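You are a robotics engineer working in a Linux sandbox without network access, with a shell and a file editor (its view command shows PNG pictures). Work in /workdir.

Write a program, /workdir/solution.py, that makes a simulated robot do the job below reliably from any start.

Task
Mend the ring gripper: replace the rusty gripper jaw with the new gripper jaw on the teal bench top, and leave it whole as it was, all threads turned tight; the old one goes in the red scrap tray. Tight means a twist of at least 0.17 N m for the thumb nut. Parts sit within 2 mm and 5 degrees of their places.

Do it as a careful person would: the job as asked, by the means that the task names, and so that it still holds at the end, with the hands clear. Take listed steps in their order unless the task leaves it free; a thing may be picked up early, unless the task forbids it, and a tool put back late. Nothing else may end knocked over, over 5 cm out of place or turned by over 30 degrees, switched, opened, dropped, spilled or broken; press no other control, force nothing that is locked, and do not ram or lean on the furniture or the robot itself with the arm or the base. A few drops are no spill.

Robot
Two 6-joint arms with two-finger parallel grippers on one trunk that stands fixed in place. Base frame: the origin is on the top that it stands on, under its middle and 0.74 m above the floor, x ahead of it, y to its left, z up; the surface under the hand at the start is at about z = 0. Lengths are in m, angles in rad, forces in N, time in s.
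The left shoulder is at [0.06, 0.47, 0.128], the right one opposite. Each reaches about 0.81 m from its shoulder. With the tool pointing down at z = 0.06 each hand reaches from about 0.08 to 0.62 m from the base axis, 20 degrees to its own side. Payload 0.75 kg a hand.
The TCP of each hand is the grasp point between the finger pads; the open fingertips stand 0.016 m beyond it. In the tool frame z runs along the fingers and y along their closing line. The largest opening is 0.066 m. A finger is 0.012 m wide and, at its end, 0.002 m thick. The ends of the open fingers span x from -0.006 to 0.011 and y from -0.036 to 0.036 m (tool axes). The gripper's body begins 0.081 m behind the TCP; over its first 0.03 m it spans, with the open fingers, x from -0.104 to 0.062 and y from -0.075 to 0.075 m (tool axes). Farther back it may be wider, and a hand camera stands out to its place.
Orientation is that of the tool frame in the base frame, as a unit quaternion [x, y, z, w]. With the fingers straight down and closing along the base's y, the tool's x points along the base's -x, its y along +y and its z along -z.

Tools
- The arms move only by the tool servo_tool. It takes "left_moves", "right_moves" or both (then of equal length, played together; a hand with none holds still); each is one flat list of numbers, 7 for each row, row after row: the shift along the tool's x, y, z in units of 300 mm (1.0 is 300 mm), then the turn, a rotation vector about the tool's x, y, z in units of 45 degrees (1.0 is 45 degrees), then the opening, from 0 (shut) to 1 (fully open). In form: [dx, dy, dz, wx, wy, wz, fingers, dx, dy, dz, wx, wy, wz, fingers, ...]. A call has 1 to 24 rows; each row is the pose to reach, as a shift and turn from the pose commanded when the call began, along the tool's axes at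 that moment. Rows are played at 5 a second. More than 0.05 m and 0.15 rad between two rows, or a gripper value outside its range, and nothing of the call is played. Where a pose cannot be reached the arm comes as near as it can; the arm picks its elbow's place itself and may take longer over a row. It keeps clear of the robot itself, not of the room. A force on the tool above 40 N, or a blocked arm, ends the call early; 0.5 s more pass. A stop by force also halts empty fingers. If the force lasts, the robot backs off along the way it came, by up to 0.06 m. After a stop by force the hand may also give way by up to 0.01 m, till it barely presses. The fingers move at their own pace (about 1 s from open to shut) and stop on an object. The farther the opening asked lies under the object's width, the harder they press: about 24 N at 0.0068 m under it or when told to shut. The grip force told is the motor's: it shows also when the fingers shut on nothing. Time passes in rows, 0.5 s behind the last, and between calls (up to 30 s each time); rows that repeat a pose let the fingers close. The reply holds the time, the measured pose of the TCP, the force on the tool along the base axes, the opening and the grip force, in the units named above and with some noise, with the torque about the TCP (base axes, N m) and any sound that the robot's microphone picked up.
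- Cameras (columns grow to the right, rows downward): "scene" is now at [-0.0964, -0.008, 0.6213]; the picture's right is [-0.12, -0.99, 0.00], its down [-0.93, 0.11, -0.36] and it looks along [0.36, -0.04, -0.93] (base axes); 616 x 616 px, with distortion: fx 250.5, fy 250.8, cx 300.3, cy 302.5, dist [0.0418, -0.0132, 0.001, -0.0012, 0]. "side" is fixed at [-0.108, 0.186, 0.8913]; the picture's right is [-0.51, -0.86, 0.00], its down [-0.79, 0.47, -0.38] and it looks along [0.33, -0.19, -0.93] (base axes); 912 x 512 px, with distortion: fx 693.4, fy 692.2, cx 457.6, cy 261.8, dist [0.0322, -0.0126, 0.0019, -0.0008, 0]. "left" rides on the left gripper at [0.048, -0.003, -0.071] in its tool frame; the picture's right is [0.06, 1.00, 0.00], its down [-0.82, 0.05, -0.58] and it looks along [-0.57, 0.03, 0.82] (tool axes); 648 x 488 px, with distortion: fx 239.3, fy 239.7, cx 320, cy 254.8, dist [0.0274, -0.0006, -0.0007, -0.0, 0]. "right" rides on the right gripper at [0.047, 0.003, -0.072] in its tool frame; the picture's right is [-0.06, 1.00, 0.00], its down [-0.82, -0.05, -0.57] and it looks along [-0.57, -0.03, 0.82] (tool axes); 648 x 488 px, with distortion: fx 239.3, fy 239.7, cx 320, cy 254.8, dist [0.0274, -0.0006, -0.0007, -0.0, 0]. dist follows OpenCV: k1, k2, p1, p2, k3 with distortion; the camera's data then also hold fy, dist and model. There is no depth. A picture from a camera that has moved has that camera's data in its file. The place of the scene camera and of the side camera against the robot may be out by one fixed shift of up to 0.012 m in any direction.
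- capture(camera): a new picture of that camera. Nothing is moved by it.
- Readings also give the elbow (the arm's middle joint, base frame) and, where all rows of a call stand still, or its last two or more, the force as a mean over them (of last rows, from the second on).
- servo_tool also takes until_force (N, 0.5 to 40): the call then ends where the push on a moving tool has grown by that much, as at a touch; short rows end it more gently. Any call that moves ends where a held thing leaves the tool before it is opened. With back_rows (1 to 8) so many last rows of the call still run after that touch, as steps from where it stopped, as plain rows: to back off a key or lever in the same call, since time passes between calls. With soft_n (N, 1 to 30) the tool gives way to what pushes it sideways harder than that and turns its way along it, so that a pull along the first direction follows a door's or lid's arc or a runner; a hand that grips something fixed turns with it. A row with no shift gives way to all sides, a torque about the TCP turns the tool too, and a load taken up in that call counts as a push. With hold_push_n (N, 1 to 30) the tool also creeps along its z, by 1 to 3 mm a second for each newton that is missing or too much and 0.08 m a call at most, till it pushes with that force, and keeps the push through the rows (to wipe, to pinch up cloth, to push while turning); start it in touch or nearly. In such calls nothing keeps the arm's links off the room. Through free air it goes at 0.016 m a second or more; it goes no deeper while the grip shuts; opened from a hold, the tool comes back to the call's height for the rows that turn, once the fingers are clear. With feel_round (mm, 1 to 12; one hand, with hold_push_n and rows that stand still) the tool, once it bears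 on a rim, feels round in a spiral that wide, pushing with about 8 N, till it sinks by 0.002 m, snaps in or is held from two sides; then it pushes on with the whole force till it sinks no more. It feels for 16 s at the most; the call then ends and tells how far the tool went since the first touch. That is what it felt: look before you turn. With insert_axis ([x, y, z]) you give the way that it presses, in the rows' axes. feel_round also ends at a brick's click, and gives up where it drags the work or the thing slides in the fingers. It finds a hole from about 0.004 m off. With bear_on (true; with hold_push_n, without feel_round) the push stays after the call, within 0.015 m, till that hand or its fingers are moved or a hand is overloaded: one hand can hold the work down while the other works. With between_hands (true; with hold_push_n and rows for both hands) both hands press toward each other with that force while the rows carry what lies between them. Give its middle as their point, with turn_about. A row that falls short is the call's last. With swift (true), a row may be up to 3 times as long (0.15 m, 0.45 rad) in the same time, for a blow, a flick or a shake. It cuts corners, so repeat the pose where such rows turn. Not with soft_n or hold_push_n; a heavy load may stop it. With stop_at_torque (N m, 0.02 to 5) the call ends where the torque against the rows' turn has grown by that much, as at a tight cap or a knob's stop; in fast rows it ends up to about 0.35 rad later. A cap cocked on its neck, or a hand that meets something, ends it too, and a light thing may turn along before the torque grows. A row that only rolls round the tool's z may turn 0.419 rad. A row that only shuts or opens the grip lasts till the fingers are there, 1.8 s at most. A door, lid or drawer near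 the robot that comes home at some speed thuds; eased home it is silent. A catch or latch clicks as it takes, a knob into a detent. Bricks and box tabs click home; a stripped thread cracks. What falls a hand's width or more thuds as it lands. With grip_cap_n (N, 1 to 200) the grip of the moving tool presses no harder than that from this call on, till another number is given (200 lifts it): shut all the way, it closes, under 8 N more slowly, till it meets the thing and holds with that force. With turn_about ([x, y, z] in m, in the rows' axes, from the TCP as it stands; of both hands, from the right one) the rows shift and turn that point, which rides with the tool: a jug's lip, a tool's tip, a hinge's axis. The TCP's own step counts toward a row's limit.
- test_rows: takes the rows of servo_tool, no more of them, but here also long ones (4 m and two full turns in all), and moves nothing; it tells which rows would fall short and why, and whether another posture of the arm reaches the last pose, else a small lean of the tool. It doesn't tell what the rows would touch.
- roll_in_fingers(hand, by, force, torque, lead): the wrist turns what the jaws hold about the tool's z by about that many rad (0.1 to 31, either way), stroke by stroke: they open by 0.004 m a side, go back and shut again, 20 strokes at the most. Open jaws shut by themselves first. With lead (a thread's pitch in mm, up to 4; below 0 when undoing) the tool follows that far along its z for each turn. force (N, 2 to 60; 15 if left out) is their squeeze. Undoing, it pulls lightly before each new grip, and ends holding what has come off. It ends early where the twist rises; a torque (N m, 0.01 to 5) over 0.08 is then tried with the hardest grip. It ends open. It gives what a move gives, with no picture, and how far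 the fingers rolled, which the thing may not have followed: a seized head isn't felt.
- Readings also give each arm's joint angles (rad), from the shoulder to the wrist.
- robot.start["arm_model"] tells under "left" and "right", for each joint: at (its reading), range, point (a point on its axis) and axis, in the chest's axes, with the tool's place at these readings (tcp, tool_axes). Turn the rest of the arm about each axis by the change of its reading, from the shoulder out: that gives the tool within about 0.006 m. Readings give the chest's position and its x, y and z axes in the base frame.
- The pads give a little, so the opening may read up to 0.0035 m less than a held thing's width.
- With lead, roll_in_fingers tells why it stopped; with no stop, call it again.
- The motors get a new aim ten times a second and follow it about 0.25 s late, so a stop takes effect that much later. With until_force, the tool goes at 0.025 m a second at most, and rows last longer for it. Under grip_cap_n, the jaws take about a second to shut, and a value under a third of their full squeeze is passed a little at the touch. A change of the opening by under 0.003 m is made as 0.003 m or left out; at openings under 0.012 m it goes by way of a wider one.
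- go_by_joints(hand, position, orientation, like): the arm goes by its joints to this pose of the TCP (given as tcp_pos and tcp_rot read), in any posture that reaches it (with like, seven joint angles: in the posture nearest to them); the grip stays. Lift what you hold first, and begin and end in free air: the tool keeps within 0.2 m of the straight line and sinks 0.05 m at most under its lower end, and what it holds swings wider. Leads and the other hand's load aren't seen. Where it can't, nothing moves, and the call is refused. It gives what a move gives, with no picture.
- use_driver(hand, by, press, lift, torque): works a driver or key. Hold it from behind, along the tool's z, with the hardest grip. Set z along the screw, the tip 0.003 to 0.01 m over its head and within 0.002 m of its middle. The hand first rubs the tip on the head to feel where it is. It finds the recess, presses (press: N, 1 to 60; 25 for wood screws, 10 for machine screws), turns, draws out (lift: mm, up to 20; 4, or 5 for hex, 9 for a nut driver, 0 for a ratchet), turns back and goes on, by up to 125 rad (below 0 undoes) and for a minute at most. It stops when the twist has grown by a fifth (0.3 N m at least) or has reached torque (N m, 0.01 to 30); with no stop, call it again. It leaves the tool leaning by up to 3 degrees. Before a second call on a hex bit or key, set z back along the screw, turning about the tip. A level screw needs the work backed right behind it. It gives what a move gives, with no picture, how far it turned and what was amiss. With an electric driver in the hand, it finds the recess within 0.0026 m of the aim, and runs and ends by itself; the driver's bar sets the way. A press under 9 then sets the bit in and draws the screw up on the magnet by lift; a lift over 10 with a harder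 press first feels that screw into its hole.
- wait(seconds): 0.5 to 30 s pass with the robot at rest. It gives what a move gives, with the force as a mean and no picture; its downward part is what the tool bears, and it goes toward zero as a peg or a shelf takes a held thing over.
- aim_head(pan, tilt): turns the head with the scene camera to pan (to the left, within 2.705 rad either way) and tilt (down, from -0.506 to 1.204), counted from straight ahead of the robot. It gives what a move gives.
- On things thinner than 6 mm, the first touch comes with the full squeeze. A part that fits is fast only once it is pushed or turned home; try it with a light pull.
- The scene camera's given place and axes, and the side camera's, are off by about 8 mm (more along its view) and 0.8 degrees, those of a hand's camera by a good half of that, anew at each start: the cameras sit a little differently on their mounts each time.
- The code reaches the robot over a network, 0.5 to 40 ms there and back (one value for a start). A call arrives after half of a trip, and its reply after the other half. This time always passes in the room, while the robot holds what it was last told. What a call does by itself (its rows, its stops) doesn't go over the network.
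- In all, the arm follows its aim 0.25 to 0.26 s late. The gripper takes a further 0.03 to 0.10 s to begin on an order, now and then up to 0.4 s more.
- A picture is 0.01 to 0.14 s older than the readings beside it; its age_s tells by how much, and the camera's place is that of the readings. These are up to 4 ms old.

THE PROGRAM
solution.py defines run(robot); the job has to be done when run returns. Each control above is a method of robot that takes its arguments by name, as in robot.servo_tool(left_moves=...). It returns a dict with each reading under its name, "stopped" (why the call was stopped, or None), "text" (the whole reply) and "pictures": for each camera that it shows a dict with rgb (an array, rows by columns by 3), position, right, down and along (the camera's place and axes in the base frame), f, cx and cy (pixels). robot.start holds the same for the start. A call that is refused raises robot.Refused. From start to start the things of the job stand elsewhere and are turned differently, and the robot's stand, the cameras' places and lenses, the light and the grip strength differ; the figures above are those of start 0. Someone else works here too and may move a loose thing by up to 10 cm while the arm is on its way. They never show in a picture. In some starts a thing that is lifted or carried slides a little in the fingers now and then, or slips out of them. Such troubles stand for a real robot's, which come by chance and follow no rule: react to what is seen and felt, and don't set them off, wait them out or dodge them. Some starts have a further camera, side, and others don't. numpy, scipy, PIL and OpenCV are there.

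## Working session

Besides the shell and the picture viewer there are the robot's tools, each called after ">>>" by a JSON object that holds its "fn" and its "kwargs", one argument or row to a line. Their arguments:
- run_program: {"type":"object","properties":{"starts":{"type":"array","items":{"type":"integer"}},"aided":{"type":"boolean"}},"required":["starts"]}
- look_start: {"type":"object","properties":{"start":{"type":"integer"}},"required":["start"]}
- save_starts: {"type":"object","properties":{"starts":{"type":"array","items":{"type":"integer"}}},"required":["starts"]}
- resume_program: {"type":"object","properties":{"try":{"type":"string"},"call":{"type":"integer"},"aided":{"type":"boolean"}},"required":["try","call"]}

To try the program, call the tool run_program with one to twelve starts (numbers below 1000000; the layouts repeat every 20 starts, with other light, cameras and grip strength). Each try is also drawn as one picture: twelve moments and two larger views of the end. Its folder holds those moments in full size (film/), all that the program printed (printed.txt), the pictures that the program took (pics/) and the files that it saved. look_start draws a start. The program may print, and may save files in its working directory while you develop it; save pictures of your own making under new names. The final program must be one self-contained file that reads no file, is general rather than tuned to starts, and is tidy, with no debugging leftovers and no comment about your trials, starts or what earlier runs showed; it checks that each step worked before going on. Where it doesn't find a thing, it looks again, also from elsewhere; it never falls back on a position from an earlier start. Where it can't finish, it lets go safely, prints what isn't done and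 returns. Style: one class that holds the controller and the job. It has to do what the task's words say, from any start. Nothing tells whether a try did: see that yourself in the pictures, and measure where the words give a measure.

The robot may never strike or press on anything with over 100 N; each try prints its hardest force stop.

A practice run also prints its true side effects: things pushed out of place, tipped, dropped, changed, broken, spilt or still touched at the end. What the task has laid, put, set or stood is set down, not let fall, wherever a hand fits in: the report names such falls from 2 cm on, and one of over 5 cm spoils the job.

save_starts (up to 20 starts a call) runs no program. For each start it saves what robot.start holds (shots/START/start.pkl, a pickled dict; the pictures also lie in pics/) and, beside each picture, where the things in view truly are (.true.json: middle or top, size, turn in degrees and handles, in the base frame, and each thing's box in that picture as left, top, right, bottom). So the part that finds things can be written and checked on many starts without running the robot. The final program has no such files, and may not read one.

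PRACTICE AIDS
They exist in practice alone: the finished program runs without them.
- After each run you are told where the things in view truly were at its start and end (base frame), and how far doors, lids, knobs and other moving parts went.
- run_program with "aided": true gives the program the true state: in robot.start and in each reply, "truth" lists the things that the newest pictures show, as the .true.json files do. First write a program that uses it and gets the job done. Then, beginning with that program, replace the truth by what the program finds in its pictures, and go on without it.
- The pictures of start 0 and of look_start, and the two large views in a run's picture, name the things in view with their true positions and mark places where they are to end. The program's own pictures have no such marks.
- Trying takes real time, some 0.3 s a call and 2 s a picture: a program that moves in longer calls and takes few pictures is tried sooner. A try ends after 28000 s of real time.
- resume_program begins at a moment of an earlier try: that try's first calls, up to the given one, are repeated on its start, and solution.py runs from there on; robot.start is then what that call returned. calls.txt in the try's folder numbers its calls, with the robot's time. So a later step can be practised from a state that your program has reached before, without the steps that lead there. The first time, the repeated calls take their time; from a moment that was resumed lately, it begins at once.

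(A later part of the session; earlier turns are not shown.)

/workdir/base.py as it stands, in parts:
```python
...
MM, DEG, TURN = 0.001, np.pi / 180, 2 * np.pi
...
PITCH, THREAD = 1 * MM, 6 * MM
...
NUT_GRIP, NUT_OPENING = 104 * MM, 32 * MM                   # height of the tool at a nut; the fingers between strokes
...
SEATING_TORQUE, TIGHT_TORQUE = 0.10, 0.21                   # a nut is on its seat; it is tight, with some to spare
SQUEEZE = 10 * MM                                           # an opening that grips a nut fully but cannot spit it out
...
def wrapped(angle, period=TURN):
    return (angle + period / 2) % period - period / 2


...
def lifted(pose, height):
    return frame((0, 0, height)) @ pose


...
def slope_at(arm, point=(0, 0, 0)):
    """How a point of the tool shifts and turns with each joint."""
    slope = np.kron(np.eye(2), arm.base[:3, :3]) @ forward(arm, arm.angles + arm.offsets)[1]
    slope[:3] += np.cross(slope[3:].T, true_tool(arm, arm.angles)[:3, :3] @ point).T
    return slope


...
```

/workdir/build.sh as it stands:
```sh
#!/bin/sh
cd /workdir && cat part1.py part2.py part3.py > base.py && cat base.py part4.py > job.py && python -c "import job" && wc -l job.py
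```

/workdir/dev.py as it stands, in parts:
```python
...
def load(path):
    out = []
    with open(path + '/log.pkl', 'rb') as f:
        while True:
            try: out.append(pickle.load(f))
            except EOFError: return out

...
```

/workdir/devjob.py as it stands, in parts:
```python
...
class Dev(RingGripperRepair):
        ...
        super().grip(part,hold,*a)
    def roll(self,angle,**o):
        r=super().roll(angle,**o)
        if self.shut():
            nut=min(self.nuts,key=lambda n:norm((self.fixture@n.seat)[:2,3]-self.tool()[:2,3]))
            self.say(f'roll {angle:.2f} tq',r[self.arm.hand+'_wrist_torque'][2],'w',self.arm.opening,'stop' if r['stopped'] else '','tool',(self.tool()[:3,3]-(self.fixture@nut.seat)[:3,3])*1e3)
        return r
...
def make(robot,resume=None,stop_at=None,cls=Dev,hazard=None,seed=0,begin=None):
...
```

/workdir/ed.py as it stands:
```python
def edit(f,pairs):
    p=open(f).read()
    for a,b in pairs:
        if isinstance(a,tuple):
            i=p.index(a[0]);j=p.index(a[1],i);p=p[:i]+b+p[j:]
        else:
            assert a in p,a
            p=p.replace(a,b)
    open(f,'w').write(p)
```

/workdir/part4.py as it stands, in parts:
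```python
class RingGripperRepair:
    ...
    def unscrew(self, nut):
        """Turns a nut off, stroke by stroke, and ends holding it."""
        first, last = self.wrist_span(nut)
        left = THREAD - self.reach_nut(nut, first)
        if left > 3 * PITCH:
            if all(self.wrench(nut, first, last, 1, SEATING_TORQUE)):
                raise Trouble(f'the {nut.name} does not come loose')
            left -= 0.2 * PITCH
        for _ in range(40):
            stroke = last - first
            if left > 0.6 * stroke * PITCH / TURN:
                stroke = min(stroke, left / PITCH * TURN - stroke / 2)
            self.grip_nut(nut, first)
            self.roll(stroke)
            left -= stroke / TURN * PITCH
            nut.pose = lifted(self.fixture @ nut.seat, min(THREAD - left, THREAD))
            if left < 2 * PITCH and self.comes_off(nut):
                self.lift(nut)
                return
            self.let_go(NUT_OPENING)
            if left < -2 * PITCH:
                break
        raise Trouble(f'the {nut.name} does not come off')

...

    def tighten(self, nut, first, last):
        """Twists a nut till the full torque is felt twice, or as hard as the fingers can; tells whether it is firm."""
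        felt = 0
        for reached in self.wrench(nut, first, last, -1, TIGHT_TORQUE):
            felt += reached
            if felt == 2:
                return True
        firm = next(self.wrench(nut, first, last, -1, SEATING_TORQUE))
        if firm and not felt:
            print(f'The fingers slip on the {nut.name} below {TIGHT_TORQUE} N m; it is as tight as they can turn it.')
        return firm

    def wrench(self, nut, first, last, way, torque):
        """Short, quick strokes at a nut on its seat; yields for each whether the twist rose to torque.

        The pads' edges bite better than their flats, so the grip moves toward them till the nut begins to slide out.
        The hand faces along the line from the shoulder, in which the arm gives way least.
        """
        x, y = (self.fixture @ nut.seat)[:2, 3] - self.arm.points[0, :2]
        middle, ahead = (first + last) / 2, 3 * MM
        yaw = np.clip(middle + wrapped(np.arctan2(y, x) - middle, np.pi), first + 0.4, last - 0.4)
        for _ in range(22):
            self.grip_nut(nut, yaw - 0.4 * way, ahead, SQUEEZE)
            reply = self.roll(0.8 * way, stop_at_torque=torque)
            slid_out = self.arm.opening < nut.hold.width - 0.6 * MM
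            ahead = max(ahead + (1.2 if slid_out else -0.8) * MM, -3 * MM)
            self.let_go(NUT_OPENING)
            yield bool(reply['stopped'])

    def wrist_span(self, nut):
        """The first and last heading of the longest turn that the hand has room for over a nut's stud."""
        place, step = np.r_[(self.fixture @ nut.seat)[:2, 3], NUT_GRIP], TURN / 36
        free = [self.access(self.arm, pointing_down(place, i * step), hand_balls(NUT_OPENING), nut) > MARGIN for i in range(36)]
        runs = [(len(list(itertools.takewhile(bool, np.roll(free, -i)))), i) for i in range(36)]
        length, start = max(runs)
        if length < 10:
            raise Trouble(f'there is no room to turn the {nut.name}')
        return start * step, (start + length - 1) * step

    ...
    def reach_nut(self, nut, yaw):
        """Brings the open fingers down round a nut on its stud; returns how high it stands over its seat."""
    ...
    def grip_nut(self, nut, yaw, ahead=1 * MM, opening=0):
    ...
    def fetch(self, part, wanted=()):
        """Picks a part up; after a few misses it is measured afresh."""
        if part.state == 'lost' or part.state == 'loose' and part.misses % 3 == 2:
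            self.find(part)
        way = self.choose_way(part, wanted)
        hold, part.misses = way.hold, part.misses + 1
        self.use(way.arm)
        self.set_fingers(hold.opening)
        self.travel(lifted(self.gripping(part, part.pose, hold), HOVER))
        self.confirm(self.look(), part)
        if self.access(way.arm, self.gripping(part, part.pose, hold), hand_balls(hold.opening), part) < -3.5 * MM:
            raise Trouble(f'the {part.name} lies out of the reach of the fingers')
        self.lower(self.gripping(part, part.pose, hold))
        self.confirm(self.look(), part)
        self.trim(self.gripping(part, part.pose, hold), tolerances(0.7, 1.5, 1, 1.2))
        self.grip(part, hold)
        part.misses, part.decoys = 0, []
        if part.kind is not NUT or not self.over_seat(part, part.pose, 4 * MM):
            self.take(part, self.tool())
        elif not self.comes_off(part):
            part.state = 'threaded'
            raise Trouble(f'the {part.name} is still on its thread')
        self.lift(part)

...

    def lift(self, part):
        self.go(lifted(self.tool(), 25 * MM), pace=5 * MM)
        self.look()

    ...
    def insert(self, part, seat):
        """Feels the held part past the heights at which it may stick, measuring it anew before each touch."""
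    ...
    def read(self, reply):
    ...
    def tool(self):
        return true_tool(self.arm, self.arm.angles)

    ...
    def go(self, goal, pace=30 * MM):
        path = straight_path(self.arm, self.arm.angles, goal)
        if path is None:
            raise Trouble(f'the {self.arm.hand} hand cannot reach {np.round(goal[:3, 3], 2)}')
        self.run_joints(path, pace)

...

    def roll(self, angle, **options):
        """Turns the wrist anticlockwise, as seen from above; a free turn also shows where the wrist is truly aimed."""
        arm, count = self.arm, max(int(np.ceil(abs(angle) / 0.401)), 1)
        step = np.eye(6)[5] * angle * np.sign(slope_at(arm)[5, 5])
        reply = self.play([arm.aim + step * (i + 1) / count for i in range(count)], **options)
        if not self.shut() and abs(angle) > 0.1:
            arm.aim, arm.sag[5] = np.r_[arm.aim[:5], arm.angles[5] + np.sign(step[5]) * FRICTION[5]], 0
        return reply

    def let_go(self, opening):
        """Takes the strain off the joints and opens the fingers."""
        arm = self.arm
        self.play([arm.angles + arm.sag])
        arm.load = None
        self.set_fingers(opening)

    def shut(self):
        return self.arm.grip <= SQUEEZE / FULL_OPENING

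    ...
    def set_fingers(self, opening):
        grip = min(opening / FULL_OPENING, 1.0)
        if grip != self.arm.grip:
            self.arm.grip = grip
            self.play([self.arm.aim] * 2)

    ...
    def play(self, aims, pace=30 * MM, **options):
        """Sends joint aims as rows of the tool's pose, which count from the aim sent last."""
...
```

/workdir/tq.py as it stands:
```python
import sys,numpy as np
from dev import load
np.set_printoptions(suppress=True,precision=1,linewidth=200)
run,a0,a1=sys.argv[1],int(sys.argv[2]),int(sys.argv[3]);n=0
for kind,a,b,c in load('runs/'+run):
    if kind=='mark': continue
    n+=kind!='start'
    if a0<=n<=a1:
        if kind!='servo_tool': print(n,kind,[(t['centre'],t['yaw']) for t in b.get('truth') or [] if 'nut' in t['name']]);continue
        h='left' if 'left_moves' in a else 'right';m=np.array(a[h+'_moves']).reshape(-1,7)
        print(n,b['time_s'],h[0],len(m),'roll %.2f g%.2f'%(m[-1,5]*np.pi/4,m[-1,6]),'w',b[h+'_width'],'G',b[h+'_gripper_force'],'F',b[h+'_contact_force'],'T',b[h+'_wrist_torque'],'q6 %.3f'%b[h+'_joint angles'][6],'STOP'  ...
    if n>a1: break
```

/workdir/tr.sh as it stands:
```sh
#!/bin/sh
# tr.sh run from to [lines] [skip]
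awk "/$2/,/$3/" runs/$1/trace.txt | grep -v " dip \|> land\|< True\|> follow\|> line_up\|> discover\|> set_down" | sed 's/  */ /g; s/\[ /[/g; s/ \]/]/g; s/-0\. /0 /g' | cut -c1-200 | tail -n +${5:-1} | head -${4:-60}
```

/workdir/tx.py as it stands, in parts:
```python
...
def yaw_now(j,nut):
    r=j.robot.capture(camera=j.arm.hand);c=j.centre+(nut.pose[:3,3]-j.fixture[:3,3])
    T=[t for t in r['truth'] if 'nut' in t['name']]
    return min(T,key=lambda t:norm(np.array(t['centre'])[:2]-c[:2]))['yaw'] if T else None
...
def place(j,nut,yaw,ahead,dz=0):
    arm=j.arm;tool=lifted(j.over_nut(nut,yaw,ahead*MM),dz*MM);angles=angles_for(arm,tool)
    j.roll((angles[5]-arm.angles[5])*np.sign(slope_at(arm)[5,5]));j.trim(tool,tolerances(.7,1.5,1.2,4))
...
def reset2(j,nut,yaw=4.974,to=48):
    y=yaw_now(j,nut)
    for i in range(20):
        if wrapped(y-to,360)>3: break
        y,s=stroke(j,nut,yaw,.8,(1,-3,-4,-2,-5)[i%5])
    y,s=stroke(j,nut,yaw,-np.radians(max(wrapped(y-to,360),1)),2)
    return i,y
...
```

>>> {"fn": "resume_program", "kwargs": {
  "try": "038_start118",
  "call": 929,
  "aided": true
}}

```text
start 118: the program ran to its end; ended at 1210 s after 148 calls; force stops 0; side effects: none; picture: runs/039_start118/film.png
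truly, at the start (base frame, m): gripper jaw middle [0.24, 0.228, 0.024], turned 52.0 degrees; gripper jaw middle [0.172, 0.043, 0.066], turned 30.0 degrees; gripper jaw middle [0.128, 0.043, 0.066], turned 150.0 degrees; jaw cover middle [0.15, 0.03, 0.072], turned -90.0 degrees; guard ring middle [0.15, 0.03, 0.075], turned -90.0 degrees; thumb nut middle [0.189, 0.008, 0.086], turned -90.0 degrees; thumb nut middle [0.15, 0.075, 0.086], turned -90.0 degrees; thumb nut middle [0.111, 0.008, 0.086], turned -90.0 degrees; rusty gripper jaw middle [0.15, 0.005, 0.066], turned -90.0 degrees; red scrap tray top [0.22, -0.218, 0.004], turned -95.0 degrees; leaflet middle [0.433, 0.109, 0.133], turned -88.0 degrees; scrap tray middle [0.22, -0.218, 0.015], turned -95.0 degrees
truly, at the end (base frame, m): gripper jaw middle [0.15, 0.004, 0.066], turned -90.0 degrees; gripper jaw middle [0.172, 0.043, 0.066], turned 30.0 degrees; gripper jaw middle [0.128, 0.043, 0.066], turned 150.0 degrees; jaw cover middle [0.15, 0.03, 0.072], turned -90.0 degrees; guard ring middle [0.15, 0.03, 0.075], turned -90.0 degrees; thumb nut middle [0.189, 0.008, 0.086], turned 3.0 degrees; thumb nut middle [0.15, 0.075, 0.086], turned 64.0 degrees; thumb nut middle [0.111, 0.008, 0.086], turned 11.0 degrees; rusty gripper jaw middle [0.222, -0.219, 0.028], turned 0.0 degrees; red scrap tray top [0.22, -0.218, 0.004], turned -95.0 degrees; scrap tray middle [0.22, -0.218, 0.015], turned -95.0 degrees; leaflet middle [0.433, 0.109, 0.133], turned -88.0 degrees
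thumb nut 3 final yaw 20.0
reset 1 60.0
[(56.0, 0.05), (53.0, 0.07), (49.0, 0.07), (46.0, 0.0), (43.0, 0.06), (40.0, 0.03), (36.0, 0.04), (33.0, 0.05), (30.0, 0.03), (27.0, 0.09), (24.0, 0.02), (21.0, 0.07), (18.0, 0.15), (15.0, 0.17), (12.0, 0.25), (9.0, 0.32), (6.0, 0.32), (4.0, 0.38), (3.0, 0.34), (3.0, 0.33)] G 33.1
released 3.0
thumb nut 2 final yaw 21.0
reset 1 61.0
[(58.0, 0.09), (55.0, 0.11), (52.0, 0.06), (49.0, 0.07), (46.0, 0.08), (43.0, 0.08), (40.0, 0.09), (36.0, 0.04), (33.0, 0.05), (30.0, 0.02), (27.0, 0.06), (24.0, 0.07), (21.0, 0.16), (18.0, 0.12), (17.0, 0.19), (17.0, 0.23), (15.0, 0.23), (14.0, 0.26), (12.0, 0.29), (11.0, 0.32)] G 32.7
released 11.0
```

```bash
cd /workdir && grep -n "> tighten" runs/038_start118/trace.txt; python tq.py 038_start118 896 926 | cut -c1-170; cat > solution.py <<'EOF'
import sys; sys.path.insert(0,"/workdir")
from tx import *
def run(robot):
    j=make(robot,resume=('038_start118',929));j.skip_until=None;j.read(robot.start)
    nut=j.nuts[2];arm=j.arm;h=arm.hand
    first,last=j.wrist_span(nut);yaw=(first+last)/2
    j.reach_nut(nut,yaw);y0=yaw_now(j,nut);print(nut.name,'final yaw',y0)
    for row,size,X in ((.401,.8,.21),(.401,.8,.1),(.2,.8,.21),(.1,.8,.21),(.05,.6,.21),(.401,.8,.3),(.401,.8,None)):
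        i,y=reset2(j,nut,yaw=yaw,to=y0+8);print('row',row,'X',X,'reset',i,y,end=': ')
        for k in range(3):
            place(j,nut,yaw+size/2,2);j.set_fingers(SQUEEZE);ya=yaw_now(j,nut);q=arm.angles[5]
            count=int(np.ceil(size/row));step=np.eye(6)[5]*-size*np.sign(slope_at(arm)[5,5])
            r=j.play([arm.aim+step*(c+1)/count for c in range(count)],**(dict(stop_at_torque=X) if X else {}))
            yb=yaw_now(j,nut);dq=np.degrees(arm.angles[5]-q)
            j.let_go(NUT_OPENING)
            print(f"[{ya}>{yb}>{yaw_now(j,nut)} dq {dq:.0f} T {r[h+'_wrist_torque'][2]} {'STOP' if r['stopped'] else ''}]",end=' ')
        print(flush=True)
        if X==.21 and row>.4: print(r['text'][:400])
EOF
```

```text
585: 710  836.1  > tighten thumb nut 1 2.094 7.679
645: 812  973.2  > tighten thumb nut 2 1.92 7.679
704: 898 1094.8  > tighten thumb nut 3 2.094 7.854
896 1093.0 l 13 roll -1.44 g0.00 w 0.0206 G 33.5 F [2.7, -7.7, 5.2] T [0.3, 0.17, -0.29] q6 -0.309 STOP
897 1093.7 l 1 roll 0.00 g0.00 w 0.0206 G 33.2 F [-0.3, 2.8, 0.3] T [0.0, 0.13, -0.23] q6 -0.302 
898 1094.8 l 2 roll -0.00 g0.48 w 0.0316 G 0.1 F [0.2, 0.6, -1.0] T [0.23, 0.16, 0.0] q6 -0.286 
899 1095.8 l 2 roll -0.74 g0.48 w 0.0316 G 0.0 F [-1.8, 9.3, -3.6] T [-0.25, -0.02, 0.01] q6 0.436 
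900 1096.5 l 1 roll -0.01 g0.48 w 0.0316 G 0.3 F [-4.5, 15.7, -2.8] T [-0.25, 0.0, 0.01] q6 0.454 
901 1097.8 l 2 roll 0.00 g0.15 w 0.0206 G 33.1 F [-3.3, 13.5, 0.1] T [-0.36, 0.09, -0.02] q6 0.464 
902 1098.8 l 2 roll 0.80 g0.15 w 0.0206 G 33.0 F [-0.1, 0.4, 1.2] T [-0.13, -0.11, -0.02] q6 0.346 STOP
903 1099.5 l 1 roll 0.00 g0.15 w 0.0206 G 32.7 F [-2.4, 8.5, -4.1] T [-0.4, -0.01, 0.02] q6 0.363 
904 1100.6 l 2 roll -0.00 g0.48 w 0.0317 G 0.0 F [-2.3, 9.7, -4.1] T [-0.29, 0.03, 0.04] q6 0.363 
905 1101.3 l 1 roll -0.09 g0.48 w 0.0317 G 0.2 F [-0.2, 4.5, -1.3] T [0.15, 0.13, -0.02] q6 0.450 
906 1102.1 l 1 roll -0.00 g0.48 w 0.0317 G 0.0 F [1.4, -7.2, 0.9] T [-0.22, -0.1, -0.02] q6 0.454 
907 1102.8 l 1 roll -0.02 g0.48 w 0.0317 G 0.0 F [-2.2, 7.9, -3.7] T [-0.21, -0.2, -0.05] q6 0.466 
908 1103.5 l 1 roll 0.01 g0.48 w 0.0317 G 0.0 F [-0.5, 5.4, -1.8] T [0.28, 0.15, 0.06] q6 0.466 
909 1104.3 l 1 roll 0.01 g0.48 w 0.0317 G 0.1 F [-1.8, 7.4, -1.9] T [0.23, -0.07, 0.02] q6 0.457 
910 1105.4 l 2 roll 0.00 g0.15 w 0.0209 G 32.9 F [0.9, -1.2, -0.3] T [0.16, 0.08, 0.04] q6 0.454 
911 1106.3 l 2 roll 0.80 g0.15 w 0.0209 G 33.1 F [0.4, -1.0, 0.0] T [0.27, -0.04, 0.24] q6 -0.319 
912 1107.1 l 1 roll -0.03 g0.15 w 0.0206 G 33.1 F [0.8, 4.2, -3.3] T [-0.19, 0.1, -0.24] q6 -0.328 
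913 1108.2 l 2 roll -0.00 g0.48 w 0.0317 G 0.0 F [-0.5, 2.9, -1.7] T [0.06, 0.13, 0.02] q6 -0.311 
914 1109.1 l 2 roll -0.76 g0.48 w 0.0317 G 0.1 F [-2.0, 6.0, -3.4] T [-0.2, -0.14, -0.04] q6 0.433 
915 1109.8 l 1 roll -0.02 g0.48 w 0.0317 G 0.1 F [0.7, -3.2, -2.5] T [-0.22, 0.01, 0.01] q6 0.466 
916 1110.6 l 1 roll 0.02 g0.48 w 0.0317 G 0.2 F [-2.6, 8.7, -5.1] T [-0.3, -0.02, 0.05] q6 0.454 
917 1111.3 l 1 roll -0.00 g0.48 w 0.0317 G 0.2 F [-2.1, 8.6, -2.6] T [0.21, 0.14, -0.03] q6 0.454 
918 1112.0 l 1 roll -0.00 g0.48 w 0.0317 G 0.1 F [1.8, -10.6, 2.9] T [0.27, 0.03, 0.0] q6 0.456 
919 1113.4 l 2 roll -0.00 g0.15 w 0.0206 G 33.0 F [3.0, -9.5, 3.7] T [0.33, 0.17, 0.0] q6 0.457 
920 1114.3 l 2 roll 0.80 g0.15 w 0.0208 G 32.6 F [-0.4, 3.6, 0.0] T [-0.34, 0.2, -0.06] q6 0.365 STOP
921 1115.0 l 1 roll 0.01 g0.15 w 0.0208 G 32.9 F [-0.8, 6.6, -4.6] T [-0.5, 0.13, -0.01] q6 0.374 
922 1116.1 l 2 roll 0.00 g0.48 w 0.0318 G 0.1 F [0.2, 2.3, -1.8] T [0.08, 0.05, 0.04] q6 0.370 
923 1116.8 l 1 roll -0.00 g0.48 w 0.0318 G 0.1 F [-1.8, 12.0, -4.7] T [-0.28, 0.02, -0.05] q6 0.370 
924 1118.0 l 2 roll -0.00 g0.70 w 0.0458 G 0.1 F [1.6, -5.8, 1.0] T [0.25, 0.08, -0.01] q6 0.370 
925 1119.5 l 5 roll 0.01 g0.70 w 0.0458 G 0.0 F [1.1, 1.0, -6.8] T [-0.3, 0.0, -0.02] q6 0.367 
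926 capture [([0.189, 0.008, 0.086], 20.0), ([0.15, 0.075, 0.086], 64.0), ([0.111, 0.008, 0.086], 21.0)]
```

>>> {"fn": "resume_program", "kwargs": {
  "try": "038_start118",
  "call": 929,
  "aided": true
}}

```text
start 118: the program ran to its end; ended at 1361 s after 326 calls; force stops 0; side effects: none; picture: runs/040_start118/film.png
truly, at the start (base frame, m): gripper jaw middle [0.24, 0.228, 0.024], turned 52.0 degrees; gripper jaw middle [0.172, 0.043, 0.066], turned 30.0 degrees; gripper jaw middle [0.128, 0.043, 0.066], turned 150.0 degrees; jaw cover middle [0.15, 0.03, 0.072], turned -90.0 degrees; guard ring middle [0.15, 0.03, 0.075], turned -90.0 degrees; thumb nut middle [0.189, 0.008, 0.086], turned -90.0 degrees; thumb nut middle [0.15, 0.075, 0.086], turned -90.0 degrees; thumb nut middle [0.111, 0.008, 0.086], turned -90.0 degrees; rusty gripper jaw middle [0.15, 0.005, 0.066], turned -90.0 degrees; red scrap tray top [0.22, -0.218, 0.004], turned -95.0 degrees; leaflet middle [0.433, 0.109, 0.133], turned -88.0 degrees; scrap tray middle [0.22, -0.218, 0.015], turned -95.0 degrees
truly, at the end (base frame, m): gripper jaw middle [0.15, 0.004, 0.066], turned -90.0 degrees; gripper jaw middle [0.172, 0.043, 0.066], turned 30.0 degrees; gripper jaw middle [0.128, 0.043, 0.066], turned 150.0 degrees; jaw cover middle [0.15, 0.03, 0.072], turned -90.0 degrees; guard ring middle [0.15, 0.03, 0.075], turned -90.0 degrees; thumb nut middle [0.189, 0.008, 0.086], turned 1.0 degrees; thumb nut middle [0.15, 0.075, 0.086], turned 64.0 degrees; thumb nut middle [0.111, 0.007, 0.086], turned 21.0 degrees; rusty gripper jaw middle [0.222, -0.219, 0.028], turned 0.0 degrees; red scrap tray top [0.22, -0.218, 0.004], turned -95.0 degrees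; scrap tray middle [0.22, -0.218, 0.015], turned -95.0 degrees; leaflet middle [0.433, 0.109, 0.133], turned -88.0 degrees
thumb nut 3 final yaw 20.0
row 0.401 X 0.21 reset 1 29.0: [28.0>2.0>2.0 dq -44 T 0.25 ] [2.0>22.0>23.0 dq -7 T 0.02 STOP] [23.0>3.0>3.0 dq -44 T 0.29 ] 
time_s: 1163.0
left_tcp_pos: [0.1827, -0.003, 0.1021]
left_tcp_rot: [0.736, 0.676, -0.006, 0.017]
left_contact_force: [-2.2, -1.3, 0.4]
left_wrist_torque: [-0.11, -0.12, 0.29]
left_width: 0.0209
left_gripper_force: 32.8
left_joint angles: [1.319, 0.469, 0.0, 1.326, -0.005, 1.309, -0.337]
left_elbow: [0.107, 0.2869, 0.369]
right_tcp_pos: [0.2343, -0.4516, 0.2974]
right_tcp_rot: [-0.033, 0.999, 0.01
row 0.401 X 0.1 reset 1 29.0: [29.0>16.0>16.0 dq -27 T -0.08 STOP] [16.0>21.0>22.0 dq -7 T -0.03 STOP] [22.0>10.0>11.0 dq -20 T -0.18 STOP] 
row 0.2 X 0.21 reset 1 29.0: [27.0>4.0>4.0 dq -31 T -0.22 STOP] [4.0>2.0>3.0 dq -5 T -0.17 STOP] [3.0>2.0>2.0 dq -6 T -0.19 STOP] 
row 0.1 X 0.21 reset 1 28.0: [27.0>6.0>6.0 dq -25 T -0.21 STOP] [6.0>4.0>4.0 dq -2 T -0.19 STOP] [4.0>4.0>4.0 dq -2 T -0.21 STOP] 
row 0.05 X 0.21 reset 1 28.0: [27.0>7.0>7.0 dq -24 T -0.16 STOP] [7.0>6.0>6.0 dq -19 T -0.2 STOP] [6.0>4.0>4.0 dq -27 T -0.22 STOP] 
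row 0.401 X 0.3 reset 1 28.0: [28.0>2.0>2.0 dq -44 T 0.31 ] [2.0>2.0>2.0 dq -44 T 0.23 ] [2.0>2.0>2.0 dq -44 T 0.25 ] 
row 0.401 X None reset 2 29.0: [28.0>1.0>1.0 dq -44 T 0.27 ] [1.0>1.0>1.0 dq -44 T 0.24 ] [1.0>1.0>1.0 dq -44 T 0.21 ]
```

```bash
cd /workdir && python - <<'EOF'
import sys; sys.path.insert(0,'/workdir')
from ed import edit
edit('/workdir/part4.py',[
(("    def tighten(self, nut, first, last):","    def wrist_span(self, nut):"),'''    def tighten(self, nut, first, last):
        """Twists a nut till it bears the full torque, or as hard as the fingers can; tells whether it is on its seat."""
        if not next(self.wrench(nut, first, last, -1, SEATING_TORQUE)):
            return False
        if not any(self.wrench(nut, first, last, -1, TIGHT_TORQUE)):
            print(f'The fingers slip on the {nut.name} below {TIGHT_TORQUE} N m; it is as tight as they can turn it.')
        return True

    def wrench(self, nut, first, last, way, torque):
        """Yields, time and again, whether a slow twist at a nut rises to torque, and works at the nut in between.

        The wrist swings back at a stop, so each twist ends with a push that has none. The strokes in between are quick,
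        and as the pads' edges bite better than their flats, they move toward these till the nut begins to slide out.
        The hand faces along the line from the shoulder, in which the arm gives way least.
        """
        x, y = (self.fixture @ nut.seat)[:2, 3] - self.arm.points[0, :2]
        middle, ahead = (first + last) / 2, 2 * MM
        yaw = np.clip(middle + wrapped(np.arctan2(y, x) - middle, np.pi), first + 0.6, last - 0.6)
        for strokes in (0, 0, 2, 3, 4, 4, 4, 5):
            for _ in range(strokes):
                self.grip_nut(nut, yaw - 0.4 * way, ahead, SQUEEZE)
                self.roll(0.8 * way)
                slid_out = self.arm.opening < nut.hold.width - 0.6 * MM
                ahead = max(ahead + (1.2 if slid_out else -0.8) * MM, -3 * MM)
                self.set_fingers(NUT_OPENING)
            self.grip_nut(nut, yaw - 0.6 * way, 2 * MM, SQUEEZE)
            reached = self.roll(0.8 * way, 0.1, stop_at_torque=torque)['stopped']
            self.roll(0.4 * way)
            self.set_fingers(NUT_OPENING)
            yield bool(reached)

'''),
("""    def roll(self, angle, **options):""","""    def roll(self, angle, pace=0.401, **options):"""),
("max(int(np.ceil(abs(angle) / 0.401)), 1)","max(int(np.ceil(abs(angle) / pace)), 1)"),
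("            left -= 0.2 * PITCH\n","            left -= 0.3 * PITCH\n"),
("""    def lift(self, part):""","""    def lift(self):"""),("self.lift(nut)","self.lift()"),("self.lift(part)","self.lift()"),
])
edit('/workdir/devjob.py',[("""    def roll(self,angle,**o):
        r=super().roll(angle,**o)""","""    def roll(self,angle,*a,**o):
        r=super().roll(angle,*a,**o)""")])
EOF
./build.sh
for s in 112 113 114 115 116 117 118 119 120 121 122 123; do python - $s <<'EOF'
import sys,numpy as np
from dev import load
L=load('runs/038_start'+sys.argv[1]);G=[max(b['left_gripper_force'],b['right_gripper_force']) for k,a,b,c in L if k=='servo_tool']
print(sys.argv[1],'G',np.percentile([g for g in G if g>10],50).round(1),end='; ')
EOF
done
cat > tw.py <<'EOF'
from tx import *
def test(robot,run,ck,which=(2,),reps=2,to=25):
    j=make(robot,resume=(run,ck));j.skip_until=None;j.read(robot.start)
    for a in j.arms: a.load=None
    for i in which:
        nut=j.nuts[i];nut.state='threaded';nut.pose=j.fixture@nut.seat
        first,last=j.wrist_span(nut);yaw=(first+last)/2
        j.reach_nut(nut,yaw);y0=yaw_now(j,nut);print(nut.name,'yaw at first',y0)
        roll=j.roll;setf=j.set_fingers;h=j.arm.hand
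        def r2(angle,*a,**k):
            r=roll(angle,*a,**k)
            if j.shut(): print(('~' if a else '')+f"{yaw_now(j,nut):.0f}"+('!' if r['stopped'] else ''),end=' ')
            return r
        for _ in range(reps):
            j.roll=r2;t=j.last['time_s'];print('undo:',end=' ')
            print('| stuck',all(j.wrench(nut,first,last,1,SEATING_TORQUE)),round(j.last['time_s']-t),'s');j.roll=roll
            y=yaw_now(j,nut);d=(y-y0-to)%360
            if d<300:
                j.grip_nut(nut,last);j.roll(-np.radians(d));j.let_go(NUT_OPENING)
            j.roll=r2;t=j.last['time_s'];print('tighten from',yaw_now(j,nut),end=': ')
            print('|',j.tighten(nut,first,last),'final',yaw_now(j,nut),round(j.last['time_s']-t),'s',flush=True);j.roll=roll
        j.go(lifted(j.tool(),35*MM))
EOF
cat > solution.py <<'EOF'
import sys; sys.path.insert(0,"/workdir")
from tw import *
def run(robot): test(robot,'038_start118',929,(2,1),2,12)
EOF
```

```text
1709 job.py
112 G 33.0; 113 G 25.0; 114 G 23.9; 115 G 29.9; 116 G 32.9; 117 G 23.0; 118 G 33.0; 119 G 28.0; 120 G 30.0; 121 G 33.0; 122 G 33.0; 123 G 33.0; 
```

>>> {"fn": "resume_program", "kwargs": {
  "try": "038_start118",
  "call": 929,
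  "aided": true
}}

```text
start 118: the program ran to its end; ended at 1290 s after 199 calls; force stops 0; side effects: none; picture: runs/041_start118/film.png
truly, at the start (base frame, m): gripper jaw middle [0.24, 0.228, 0.024], turned 52.0 degrees; gripper jaw middle [0.172, 0.043, 0.066], turned 30.0 degrees; gripper jaw middle [0.128, 0.043, 0.066], turned 150.0 degrees; jaw cover middle [0.15, 0.03, 0.072], turned -90.0 degrees; guard ring middle [0.15, 0.03, 0.075], turned -90.0 degrees; thumb nut middle [0.189, 0.008, 0.086], turned -90.0 degrees; thumb nut middle [0.15, 0.075, 0.086], turned -90.0 degrees; thumb nut middle [0.111, 0.008, 0.086], turned -90.0 degrees; rusty gripper jaw middle [0.15, 0.005, 0.066], turned -90.0 degrees; red scrap tray top [0.22, -0.218, 0.004], turned -95.0 degrees; leaflet middle [0.433, 0.109, 0.133], turned -88.0 degrees; scrap tray middle [0.22, -0.218, 0.015], turned -95.0 degrees
truly, at the end (base frame, m): gripper jaw middle [0.15, 0.004, 0.066], turned -90.0 degrees; gripper jaw middle [0.172, 0.043, 0.066], turned 30.0 degrees; gripper jaw middle [0.128, 0.043, 0.066], turned 150.0 degrees; jaw cover middle [0.15, 0.03, 0.072], turned -90.0 degrees; guard ring middle [0.15, 0.03, 0.075], turned -90.0 degrees; thumb nut middle [0.189, 0.008, 0.086], turned 3.0 degrees; thumb nut middle [0.15, 0.075, 0.086], turned 64.0 degrees; thumb nut middle [0.111, 0.008, 0.086], turned 7.0 degrees; rusty gripper jaw middle [0.222, -0.219, 0.028], turned 0.0 degrees; red scrap tray top [0.22, -0.218, 0.004], turned -95.0 degrees; scrap tray middle [0.22, -0.218, 0.015], turned -95.0 degrees; leaflet middle [0.433, 0.109, 0.133], turned -88.0 degrees
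thumb nut 3 yaw at first 20.0
undo: ~66 88 | stuck False 8 s
tighten from 33.0: ~14! 4 ~4! 3 | True final 3.0 13 s
undo: ~3! 9 ~13! 35 80 126 ~172 -165 | stuck False 36 s
tighten from 32.0: ~15! 4 ~4! 3 | True final 3.0 13 s
thumb nut 2 yaw at first 21.0
undo: ~66 89 | stuck False 8 s
tighten from 34.0: ~11! 8 ~8! 7 | True final 7.0 12 s
undo: ~11! 32 ~78 100 | stuck False 15 s
tighten from 34.0: ~14! 7 ~7! 7 | True final 7.0 12 s
```

```bash
cd /workdir && tail -5 runs/029_start107/cks.txt; cat > solution.py <<'EOF'
import sys; sys.path.insert(0,"/workdir")
from tw import *
def run(robot): test(robot,'029_start107',848,(1,0),2,25)
EOF
```

```text
596 screw on the thumb nut 1
848 screw on the thumb nut 2
4861 screw on the thumb nut 3
4983 check the ring gripper
4985 get the hands clear
```

>>> {"fn": "resume_program", "kwargs": {
  "try": "029_start107",
  "call": 848,
  "aided": true
}}

```text
start 107: the program crashed; ended at 1047 s after 3 calls; force stops 0; side effects: none; picture: runs/042_start107/film.png
truly, at the start (base frame, m): gripper jaw middle [0.324, 0.161, 0.024], turned -156.0 degrees; gripper jaw middle [0.272, 0.043, 0.066], turned 30.0 degrees; gripper jaw middle [0.228, 0.043, 0.066], turned 150.0 degrees; jaw cover middle [0.25, 0.03, 0.072], turned -90.0 degrees; guard ring middle [0.25, 0.03, 0.075], turned -90.0 degrees; thumb nut middle [0.289, 0.008, 0.086], turned -90.0 degrees; thumb nut middle [0.25, 0.075, 0.086], turned -90.0 degrees; thumb nut middle [0.211, 0.008, 0.086], turned -90.0 degrees; rusty gripper jaw middle [0.25, 0.005, 0.066], turned -90.0 degrees; red scrap tray top [0.147, -0.201, 0.004], turned -96.0 degrees; leaflet middle [0.503, 0.026, 0.133], turned -90.0 degrees; scrap tray middle [0.147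, -0.201, 0.015], turned -96.0 degrees
truly, at the end (base frame, m): gripper jaw middle [0.25, 0.004, 0.066], turned -89.0 degrees; gripper jaw middle [0.272, 0.043, 0.066], turned 30.0 degrees; gripper jaw middle [0.228, 0.043, 0.066], turned 150.0 degrees; jaw cover middle [0.25, 0.03, 0.072], turned -90.0 degrees; guard ring middle [0.25, 0.029, 0.075], turned -90.0 degrees; thumb nut middle [0.199, 0.16, 0.017], turned 4.0 degrees; thumb nut middle [0.25, 0.075, 0.086], turned 171.0 degrees; thumb nut middle [0.14, 0.119, 0.017], turned 10.0 degrees; rusty gripper jaw middle [0.146, -0.202, 0.028], turned 0.0 degrees; red scrap tray top [0.147, -0.201, 0.004], turned -96.0 degrees; scrap tray middle [0.147, -0.201, 0.015], turned -96.0 degrees; leaflet middle [0.503, 0.026, 0.133], turned -90.0 degrees
Traceback (most recent call last):
  File "solution.py", line 3, in run
    def run(robot): test(robot,'029_start107',848,(1,0),2,25)
                    ~~~~^^^^^^^^^^^^^^^^^^^^^^^^^^^^^^^^^^^^^
  File "/workdir/tw.py", line 8, in test
    j.reach_nut(nut,yaw);y0=yaw_now(j,nut);print(nut.name,'yaw at first',y0)
    ~~~~~~~~~~~^^^^^^^^^
  File "/workdir/devjob.py", line 104, in call
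    r=fn(self,*a,**k)
  File "/workdir/job.py", line 974, in reach_nut
    self.confirm(self.look(), nut)
    ~~~~~~~~~~~~^^^^^^^^^^^^^^^^^^
  File "/workdir/job.py", line 1370, in confirm
    raise Trouble(f'the {part.name} is not where it was')
job.Trouble: the thumb nut 2 is not where it was
```

```bash
cd /workdir && cat > solution.py <<'EOF'
import sys; sys.path.insert(0,"/workdir")
from tw import *
def run(robot): test(robot,'029_start107',848,(0,),3,25)
EOF
```

```text
(no output)
```

>>> {"fn": "resume_program", "kwargs": {
  "try": "029_start107",
  "call": 848,
  "aided": true
}}

```text
start 107: the program ran to its end; ended at 1870 s after 943 calls; force stops 0; side effects: none; picture: runs/043_start107/film.png
truly, at the start (base frame, m): gripper jaw middle [0.324, 0.161, 0.024], turned -156.0 degrees; gripper jaw middle [0.272, 0.043, 0.066], turned 30.0 degrees; gripper jaw middle [0.228, 0.043, 0.066], turned 150.0 degrees; jaw cover middle [0.25, 0.03, 0.072], turned -90.0 degrees; guard ring middle [0.25, 0.03, 0.075], turned -90.0 degrees; thumb nut middle [0.289, 0.008, 0.086], turned -90.0 degrees; thumb nut middle [0.25, 0.075, 0.086], turned -90.0 degrees; thumb nut middle [0.211, 0.008, 0.086], turned -90.0 degrees; rusty gripper jaw middle [0.25, 0.005, 0.066], turned -90.0 degrees; red scrap tray top [0.147, -0.201, 0.004], turned -96.0 degrees; leaflet middle [0.503, 0.026, 0.133], turned -90.0 degrees; scrap tray middle [0.147, -0.201, 0.015], turned -96.0 degrees
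truly, at the end (base frame, m): gripper jaw middle [0.25, 0.004, 0.066], turned -89.0 degrees; gripper jaw middle [0.272, 0.043, 0.066], turned 30.0 degrees; gripper jaw middle [0.228, 0.043, 0.066], turned 150.0 degrees; jaw cover middle [0.25, 0.03, 0.072], turned -90.0 degrees; guard ring middle [0.25, 0.029, 0.075], turned -90.0 degrees; thumb nut middle [0.199, 0.16, 0.017], turned 4.0 degrees; thumb nut middle [0.25, 0.075, 0.086], turned 161.0 degrees; thumb nut middle [0.14, 0.119, 0.017], turned 10.0 degrees; rusty gripper jaw middle [0.146, -0.202, 0.028], turned 0.0 degrees; red scrap tray top [0.147, -0.201, 0.004], turned -96.0 degrees; leaflet middle [0.503, 0.026, 0.133], turned -90.0 degrees; scrap tray middle [0.147, -0.201, 0.015], turned -96.0 degrees
thumb nut 1 yaw at first 171.0
undo: ~171! 171 ~171! 172 -145 -99 ~-53 -30 | stuck False 33 s
tighten from -162.0: ~176! 173 ~172 172 ~172 171 171 171 ~171 171 171 166 166 ~165 165 165 165 164 163 ~163 163 163 163 163 163 ~163 163 163 162 162 162 ~162 162 162 162 162 162 161 ~161 161 The fingers slip on the thumb nut 1 below 0.21 N m; it is as tight as they can turn it.
| True final 161.0 193 s
undo: ~161! 161 ~162! 162 162 162 ~162! 162 162 163 163 ~163! 163 163 164 164 165 ~165! 165 166 -152 -105 -58 ~-12 10 | stuck False 114 s
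tighten from -162.0: ~174! 173 ~173 172 ~172 172 172 172 ~171 171 171 168 167 ~167 167 166 166 166 166 ~166 166 166 165 165 165 ~165 165 165 165 164 164 ~164 164 164 164 164 164 164 ~163 163 The fingers slip on the thumb nut 1 below 0.21 N m; it is as tight as they can turn it.
| True final 163.0 191 s
undo: ~163! 164 ~164! 164 164 164 ~164! 164 165 165 165 ~166! 166 166 170 -152 -105 ~-58 -36 | stuck False 73 s
tighten from -163.0: ~174! 173 ~173 173 ~172 172 172 172 ~171 171 171 168 165 ~165 165 165 165 165 165 ~164 164 162 162 162 162 ~162 162 162 162 162 162 ~162 161 161 161 161 161 161 ~161 161 The fingers slip on the thumb nut 1 below 0.21 N m; it is as tight as they can turn it.
| True final 161.0 193 s
```

```bash
cd /workdir && grep -h "heard" runs/038_*/trace.txt | sed 's/^.*!!//' | cut -c1-90 | sort | uniq -c; for s in 112 122; do echo "=== $s"; grep -B14 -A3 "TROUBLE.*does not sit" runs/038_start$s/trace.txt | grep -v "dip\|> travel" | sed 's/  */ /g' | cut -c1-190; done
```

```text
=== 112
 416 580.7 look#51 loc=True 0.77/204 corr [ 0. -0.1 -0.1 -0.1 -0. -0. ]
 load 0.73/89x5 held [ 7.4 0.3 22.3] tilt [0.7 0.1] to seat [-0.2 0.3 0.9 0.5 0.1 0.1] true-est [ 0.3 -0.6 1.1] yaw -89.0 tilt 1/0
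 416 580.7 > leave new jaw
 420 584.5 look#52 loc=True 0.78/387 corr [-0.3 -0.2 -0.1 0.1 0. -0.1]
 420 584.5 > check_seat . new jaw
 420 584.5 > sits . new jaw
 420 584.5 < False 0.57/81
 420 584.5 > visit [250.6 3.8 42. ] 3.142
 425 597.5 look#53 loc=True 0.82/429 corr [-0.1 0.2 0.4 -0. 0.2 -0. ]
 425 597.5 > sits . new jaw
 425 597.5 < False 0.17/19
 425 597.5 > follow . new jaw
 425 597.5 accept new jaw True 0.72/97 [ 0.9 1.6 1.7 14.9 -6.4 -0.4] at [ 0.5 -23.7 44.6 17. 6.9 -89.6] true-est [2.1 0. 1.4] yaw -89.0 tilt 14/17
 425 597.5 TROUBLE Trouble('the new jaw does not sit in its place')
 425 597.5 > fit new jaw
 425 597.5 > bring new jaw .
 425 597.5 > fetch new jaw .
=== 122
 398 531.1 look#45 loc=True 0.80/317 corr [ 0.1 -0. 0.1 -0.2 -0. -0. ]
 load 0.82/108x5 held [ 0.5 0.3 23.2] tilt [0.2 0.2] to seat [ 0.2 0.4 0.6 0.6 0. -0.3] true-est [ 0.2 -0.7 -0.6] yaw -91.0 tilt 1/1
 398 531.1 > leave new jaw
 402 534.9 look#46 loc=True 0.75/367 corr [-0.1 -0.6 0.4 0.1 0.1 0. ]
 402 534.9 > check_seat . new jaw
 402 534.9 > sits . new jaw
 402 534.9 < False 0.58/82
 402 534.9 > visit [249.7 -99.7 42. ] -0.03419
 406 540.2 look#47 loc=True 0.77/407 corr [ 0.2 0. -0.2 0.1 0. 0. ]
 406 540.2 > sits . new jaw
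 406 540.2 < False 0.56/69
 406 540.2 > follow . new jaw
 406 540.2 accept new jaw True 0.72/90 [-0.4 -0.8 -0.6 -2.1 0.4 -1.8] at [ -0.6 -26. 41.7 -1.5 -0.8 -92. ] true-est [0.4 0.3 0.3] yaw -91.0 tilt 0/2
 406 540.2 TROUBLE Trouble('the new jaw does not sit in its place')
 406 540.2 > fit new jaw
 406 540.2 > bring new jaw .
 406 540.2 > fetch new jaw .
--
 543 637.0 > sits . new jaw
 543 637.0 < False 0.55/81
 543 637.0 > visit [249.7 -99.7 42. ] 0.017
 547 642.1 look#74 loc=True 0.75/395 corr [ 0.3 -0.2 0.1 0.1 0.1 0.1]
 547 642.1 > sits . new jaw
 547 642.1 < True 0.65/81
 547 642.1 > visit [249.7 -99.7 42. ] -3.125
 550 649.9 look#75 loc=True 0.72/393 corr [ 0. -0.1 0. -0. 0.1 -0.1]
 550 649.9 > sits . new jaw
 550 649.9 < False 0.58/74
 550 649.9 > follow . new jaw
 550 649.9 accept new jaw True 0.73/92 [-0.1 0.3 -2.1 0.3 -0.6 2.6] at [ -1.2 -25.5 39.8 0.3 -0.4 -87.6] true-est [ 1.4 -0.5 2.2] yaw -89.0 tilt 0/0
 550 649.9 TROUBLE Trouble('the new jaw does not sit in its place')
 550 649.9 > fit new jaw
 550 649.9 > bring new jaw .
 550 649.9 > fetch new jaw .
```

```bash
cd /workdir && echo 116; ./tr.sh 038_start116 "== take off the thumb nut 2" "== take off the thumb nut 3" 50 | cut -c1-130; echo 121; grep -B8 -A12 "TROUBLE.*out of the reach" runs/038_start121/trace.txt | sed 's/  */ /g' | cut -c1-170
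```

```text
116
 97 145.9 == take off the thumb nut 2
 97 145.9 > take_off thumb nut 2
 97 145.9 > unscrew thumb nut 2
 97 145.9 > wrist_span thumb nut 2
 97 145.9 < [270. 600.] 
 97 145.9 > reach_nut thumb nut 2 4.712
 98 147.3 > travel [212.6 -42.2 139.]
 103 161.7 look#9 loc=True 0.81/533 corr [0. -0.6 0. 0.1 0 -0.]
 108 165.5 look#10 loc=True 0.79/489 corr [-0.4 0.4 -0.3 -0.1 0. 0.1]
 108 165.5 < 0 
 113 171.0 roll 0.80 tq -0.06 w 0.0206 tool [-0.1 4.3 35.2]
 120 181.8 roll 5.76 tq -0.06 w 0.0207 tool [-0.8 -0.9 36.5]
 126 193.5 roll 5.76 tq -0.04 w 0.0208 tool [-0.5 -0.7 37.2]
 132 205.3 roll 5.76 tq -0.07 w 0.0208 tool [-0.5 -0.9 35.2]
 137 216.5 roll 5.76 tq -0.03 w 0.0205 tool [-0.7 -0.8 36.1]
 142 227.6 roll 5.76 tq -0.04 w 0.0207 tool [-1. -1.4 37.2]
 142 227.6 > comes_off thumb nut 2
 143 228.4 < False 
 149 238.6 roll 4.76 tq -0.06 w 0.0208 tool [-0.3 0.1 35.9]
 149 238.6 > comes_off thumb nut 2
 150 239.3 < False 
 155 249.3 roll 5.76 tq 0.03 w 0.0209 tool [-0.5 0.1 36.9]
 155 249.3 > comes_off thumb nut 2
 156 250.0 < False 
 162 261.3 roll 5.76 tq -0.04 w 0.0204 tool [-0.4 -0.9 35.1]
 162 261.3 > comes_off thumb nut 2
 163 262.0 < False 
 168 272.1 roll 5.76 tq -0.01 w 0.0206 tool [-0.1 0 36.2]
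 168 272.1 > comes_off thumb nut 2
 169 272.9 < False 
 171 275.2 TROUBLE Trouble('the thumb nut 2 does not come off')
 171 275.2 > take_off thumb nut 2
 171 275.2 > unscrew thumb nut 2
 171 275.2 > wrist_span thumb nut 2
 171 275.2 < [270. 600.] 
 171 275.2 > reach_nut thumb nut 2 4.712
 171 275.2 > travel [212.6 -42.2 139.]
 176 289.8 look#11 loc=True 0.84/478 corr [0.3 -0.4 0.2 0.1 -0.1 -0.1]
 176 289.8 accept thumb nut 2 True 0.82/62 [-0.1 -0.3 -1.2 -0.6 0.2 0.] at [-38.9 -23. 73.8 -0.6 0.2 0.] true-est [-0.1 0.8 1.2] y
 180 293.9 look#12 loc=True 0.75/408 corr [-0.1 0.3 -0.1 -0.1 0.1 0.1]
 180 293.9 < 0.006 
 183 299.4 roll 5.76 tq -0.02 w 0.0208 tool [-0.2 -1.2 33.6]
 183 299.4 > comes_off thumb nut 2
 187 302.7 look#13 loc=True 0.80/459 corr [0.1 -0.1 0.1 -0.1 -0.1 -0.1]
 load 0.86/48x5 held [0.9 -0.2 28.5] tilt [0.9 0.2] to seat [-0.4 -0.7 40.1 0.2 0.1 -0.1] true-est [0.2 0.5 0.9] yaw -56.0 tilt 0/
 187 302.7 > put_aside thumb nut 2
 187 302.7 > travel [218.7 -160.4 78.5]
 191 307.5 look#14 loc=True 0.82/108 corr [-0.5 -0.6 0. 0.1 0.1 0.1]
 load 0.89/50x5 held [1.1 -0.1 28.2] tilt [0.9 -0.] true-est [-0.5 1.2 0.3] yaw -101.0 tilt 0/0
 199 314.9 > leave thumb nut 2
121
 332 499.9 > travel [147.6 10.6 170. ]
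 334 503.0 look#34 loc=True 0.83/509 corr [-0.5 -0.4 -0.3 -0.3 -0.1 -0. ]
 334 503.0 > travel [147.6 10.6 160. ]
 336 508.8 look#35 loc=True 0.84/520 corr [-0. 0.2 -0.1 0.1 -0.1 -0.1]
 336 508.8 > travel [127.8 -97.6 150. ]
 338 511.7 look#36 loc=True 0.83/441 corr [-1.1 0.4 0.5 -0.1 0.1 0.1]
 339 513.2 > travel [151.3 3.3 116. ]
 343 521.0 look#37 loc=True 0.80/498 corr [ 0. 0. -0.5 -0.1 -0.1 -0. ]
 343 521.0 TROUBLE Trouble('the rusty jaw lies out of the reach of the fingers')
 343 521.0 > scrap
 343 521.0 > bring rusty jaw .
 343 521.0 > fetch rusty jaw .
 343 521.0 > travel [151.3 11.3 116. ]
 348 530.5 look#38 loc=True 0.77/445 corr [ 0.3 -0.3 -0.2 0.2 -0. -0. ]
 354 535.2 look#39 loc=True 0.72/419 corr [-0. -0.1 0.6 0.1 0.1 -0.1]
 361 542.2 look#40 loc=True 0.78/210 corr [-0.1 0.3 -0.3 -0. -0. 0. ]
 load 0.91/122x5 held [ 5.9 0.1 24.7] tilt [-0.1 0. ] to seat [-0.1 -2.2 17.2 -1.8 0.2 0.1] true-est [-0.1 -1.1 0.8] yaw -90.0 tilt 1/2
 361 542.2 > travel [ 107.2 -288. 78.7]
 365 547.3 look#41 loc=False 0.00/0 corr [ 0. 0. 0. 0. -0. -0.]
 load 0.85/112x5 held [ 6. 0. 24.3] tilt [-0.1 0.1] true-est [-2.2 -0.1 -0.6] yaw 0.0 tilt 1/0
 365 547.3 > follow . scrap tray
```

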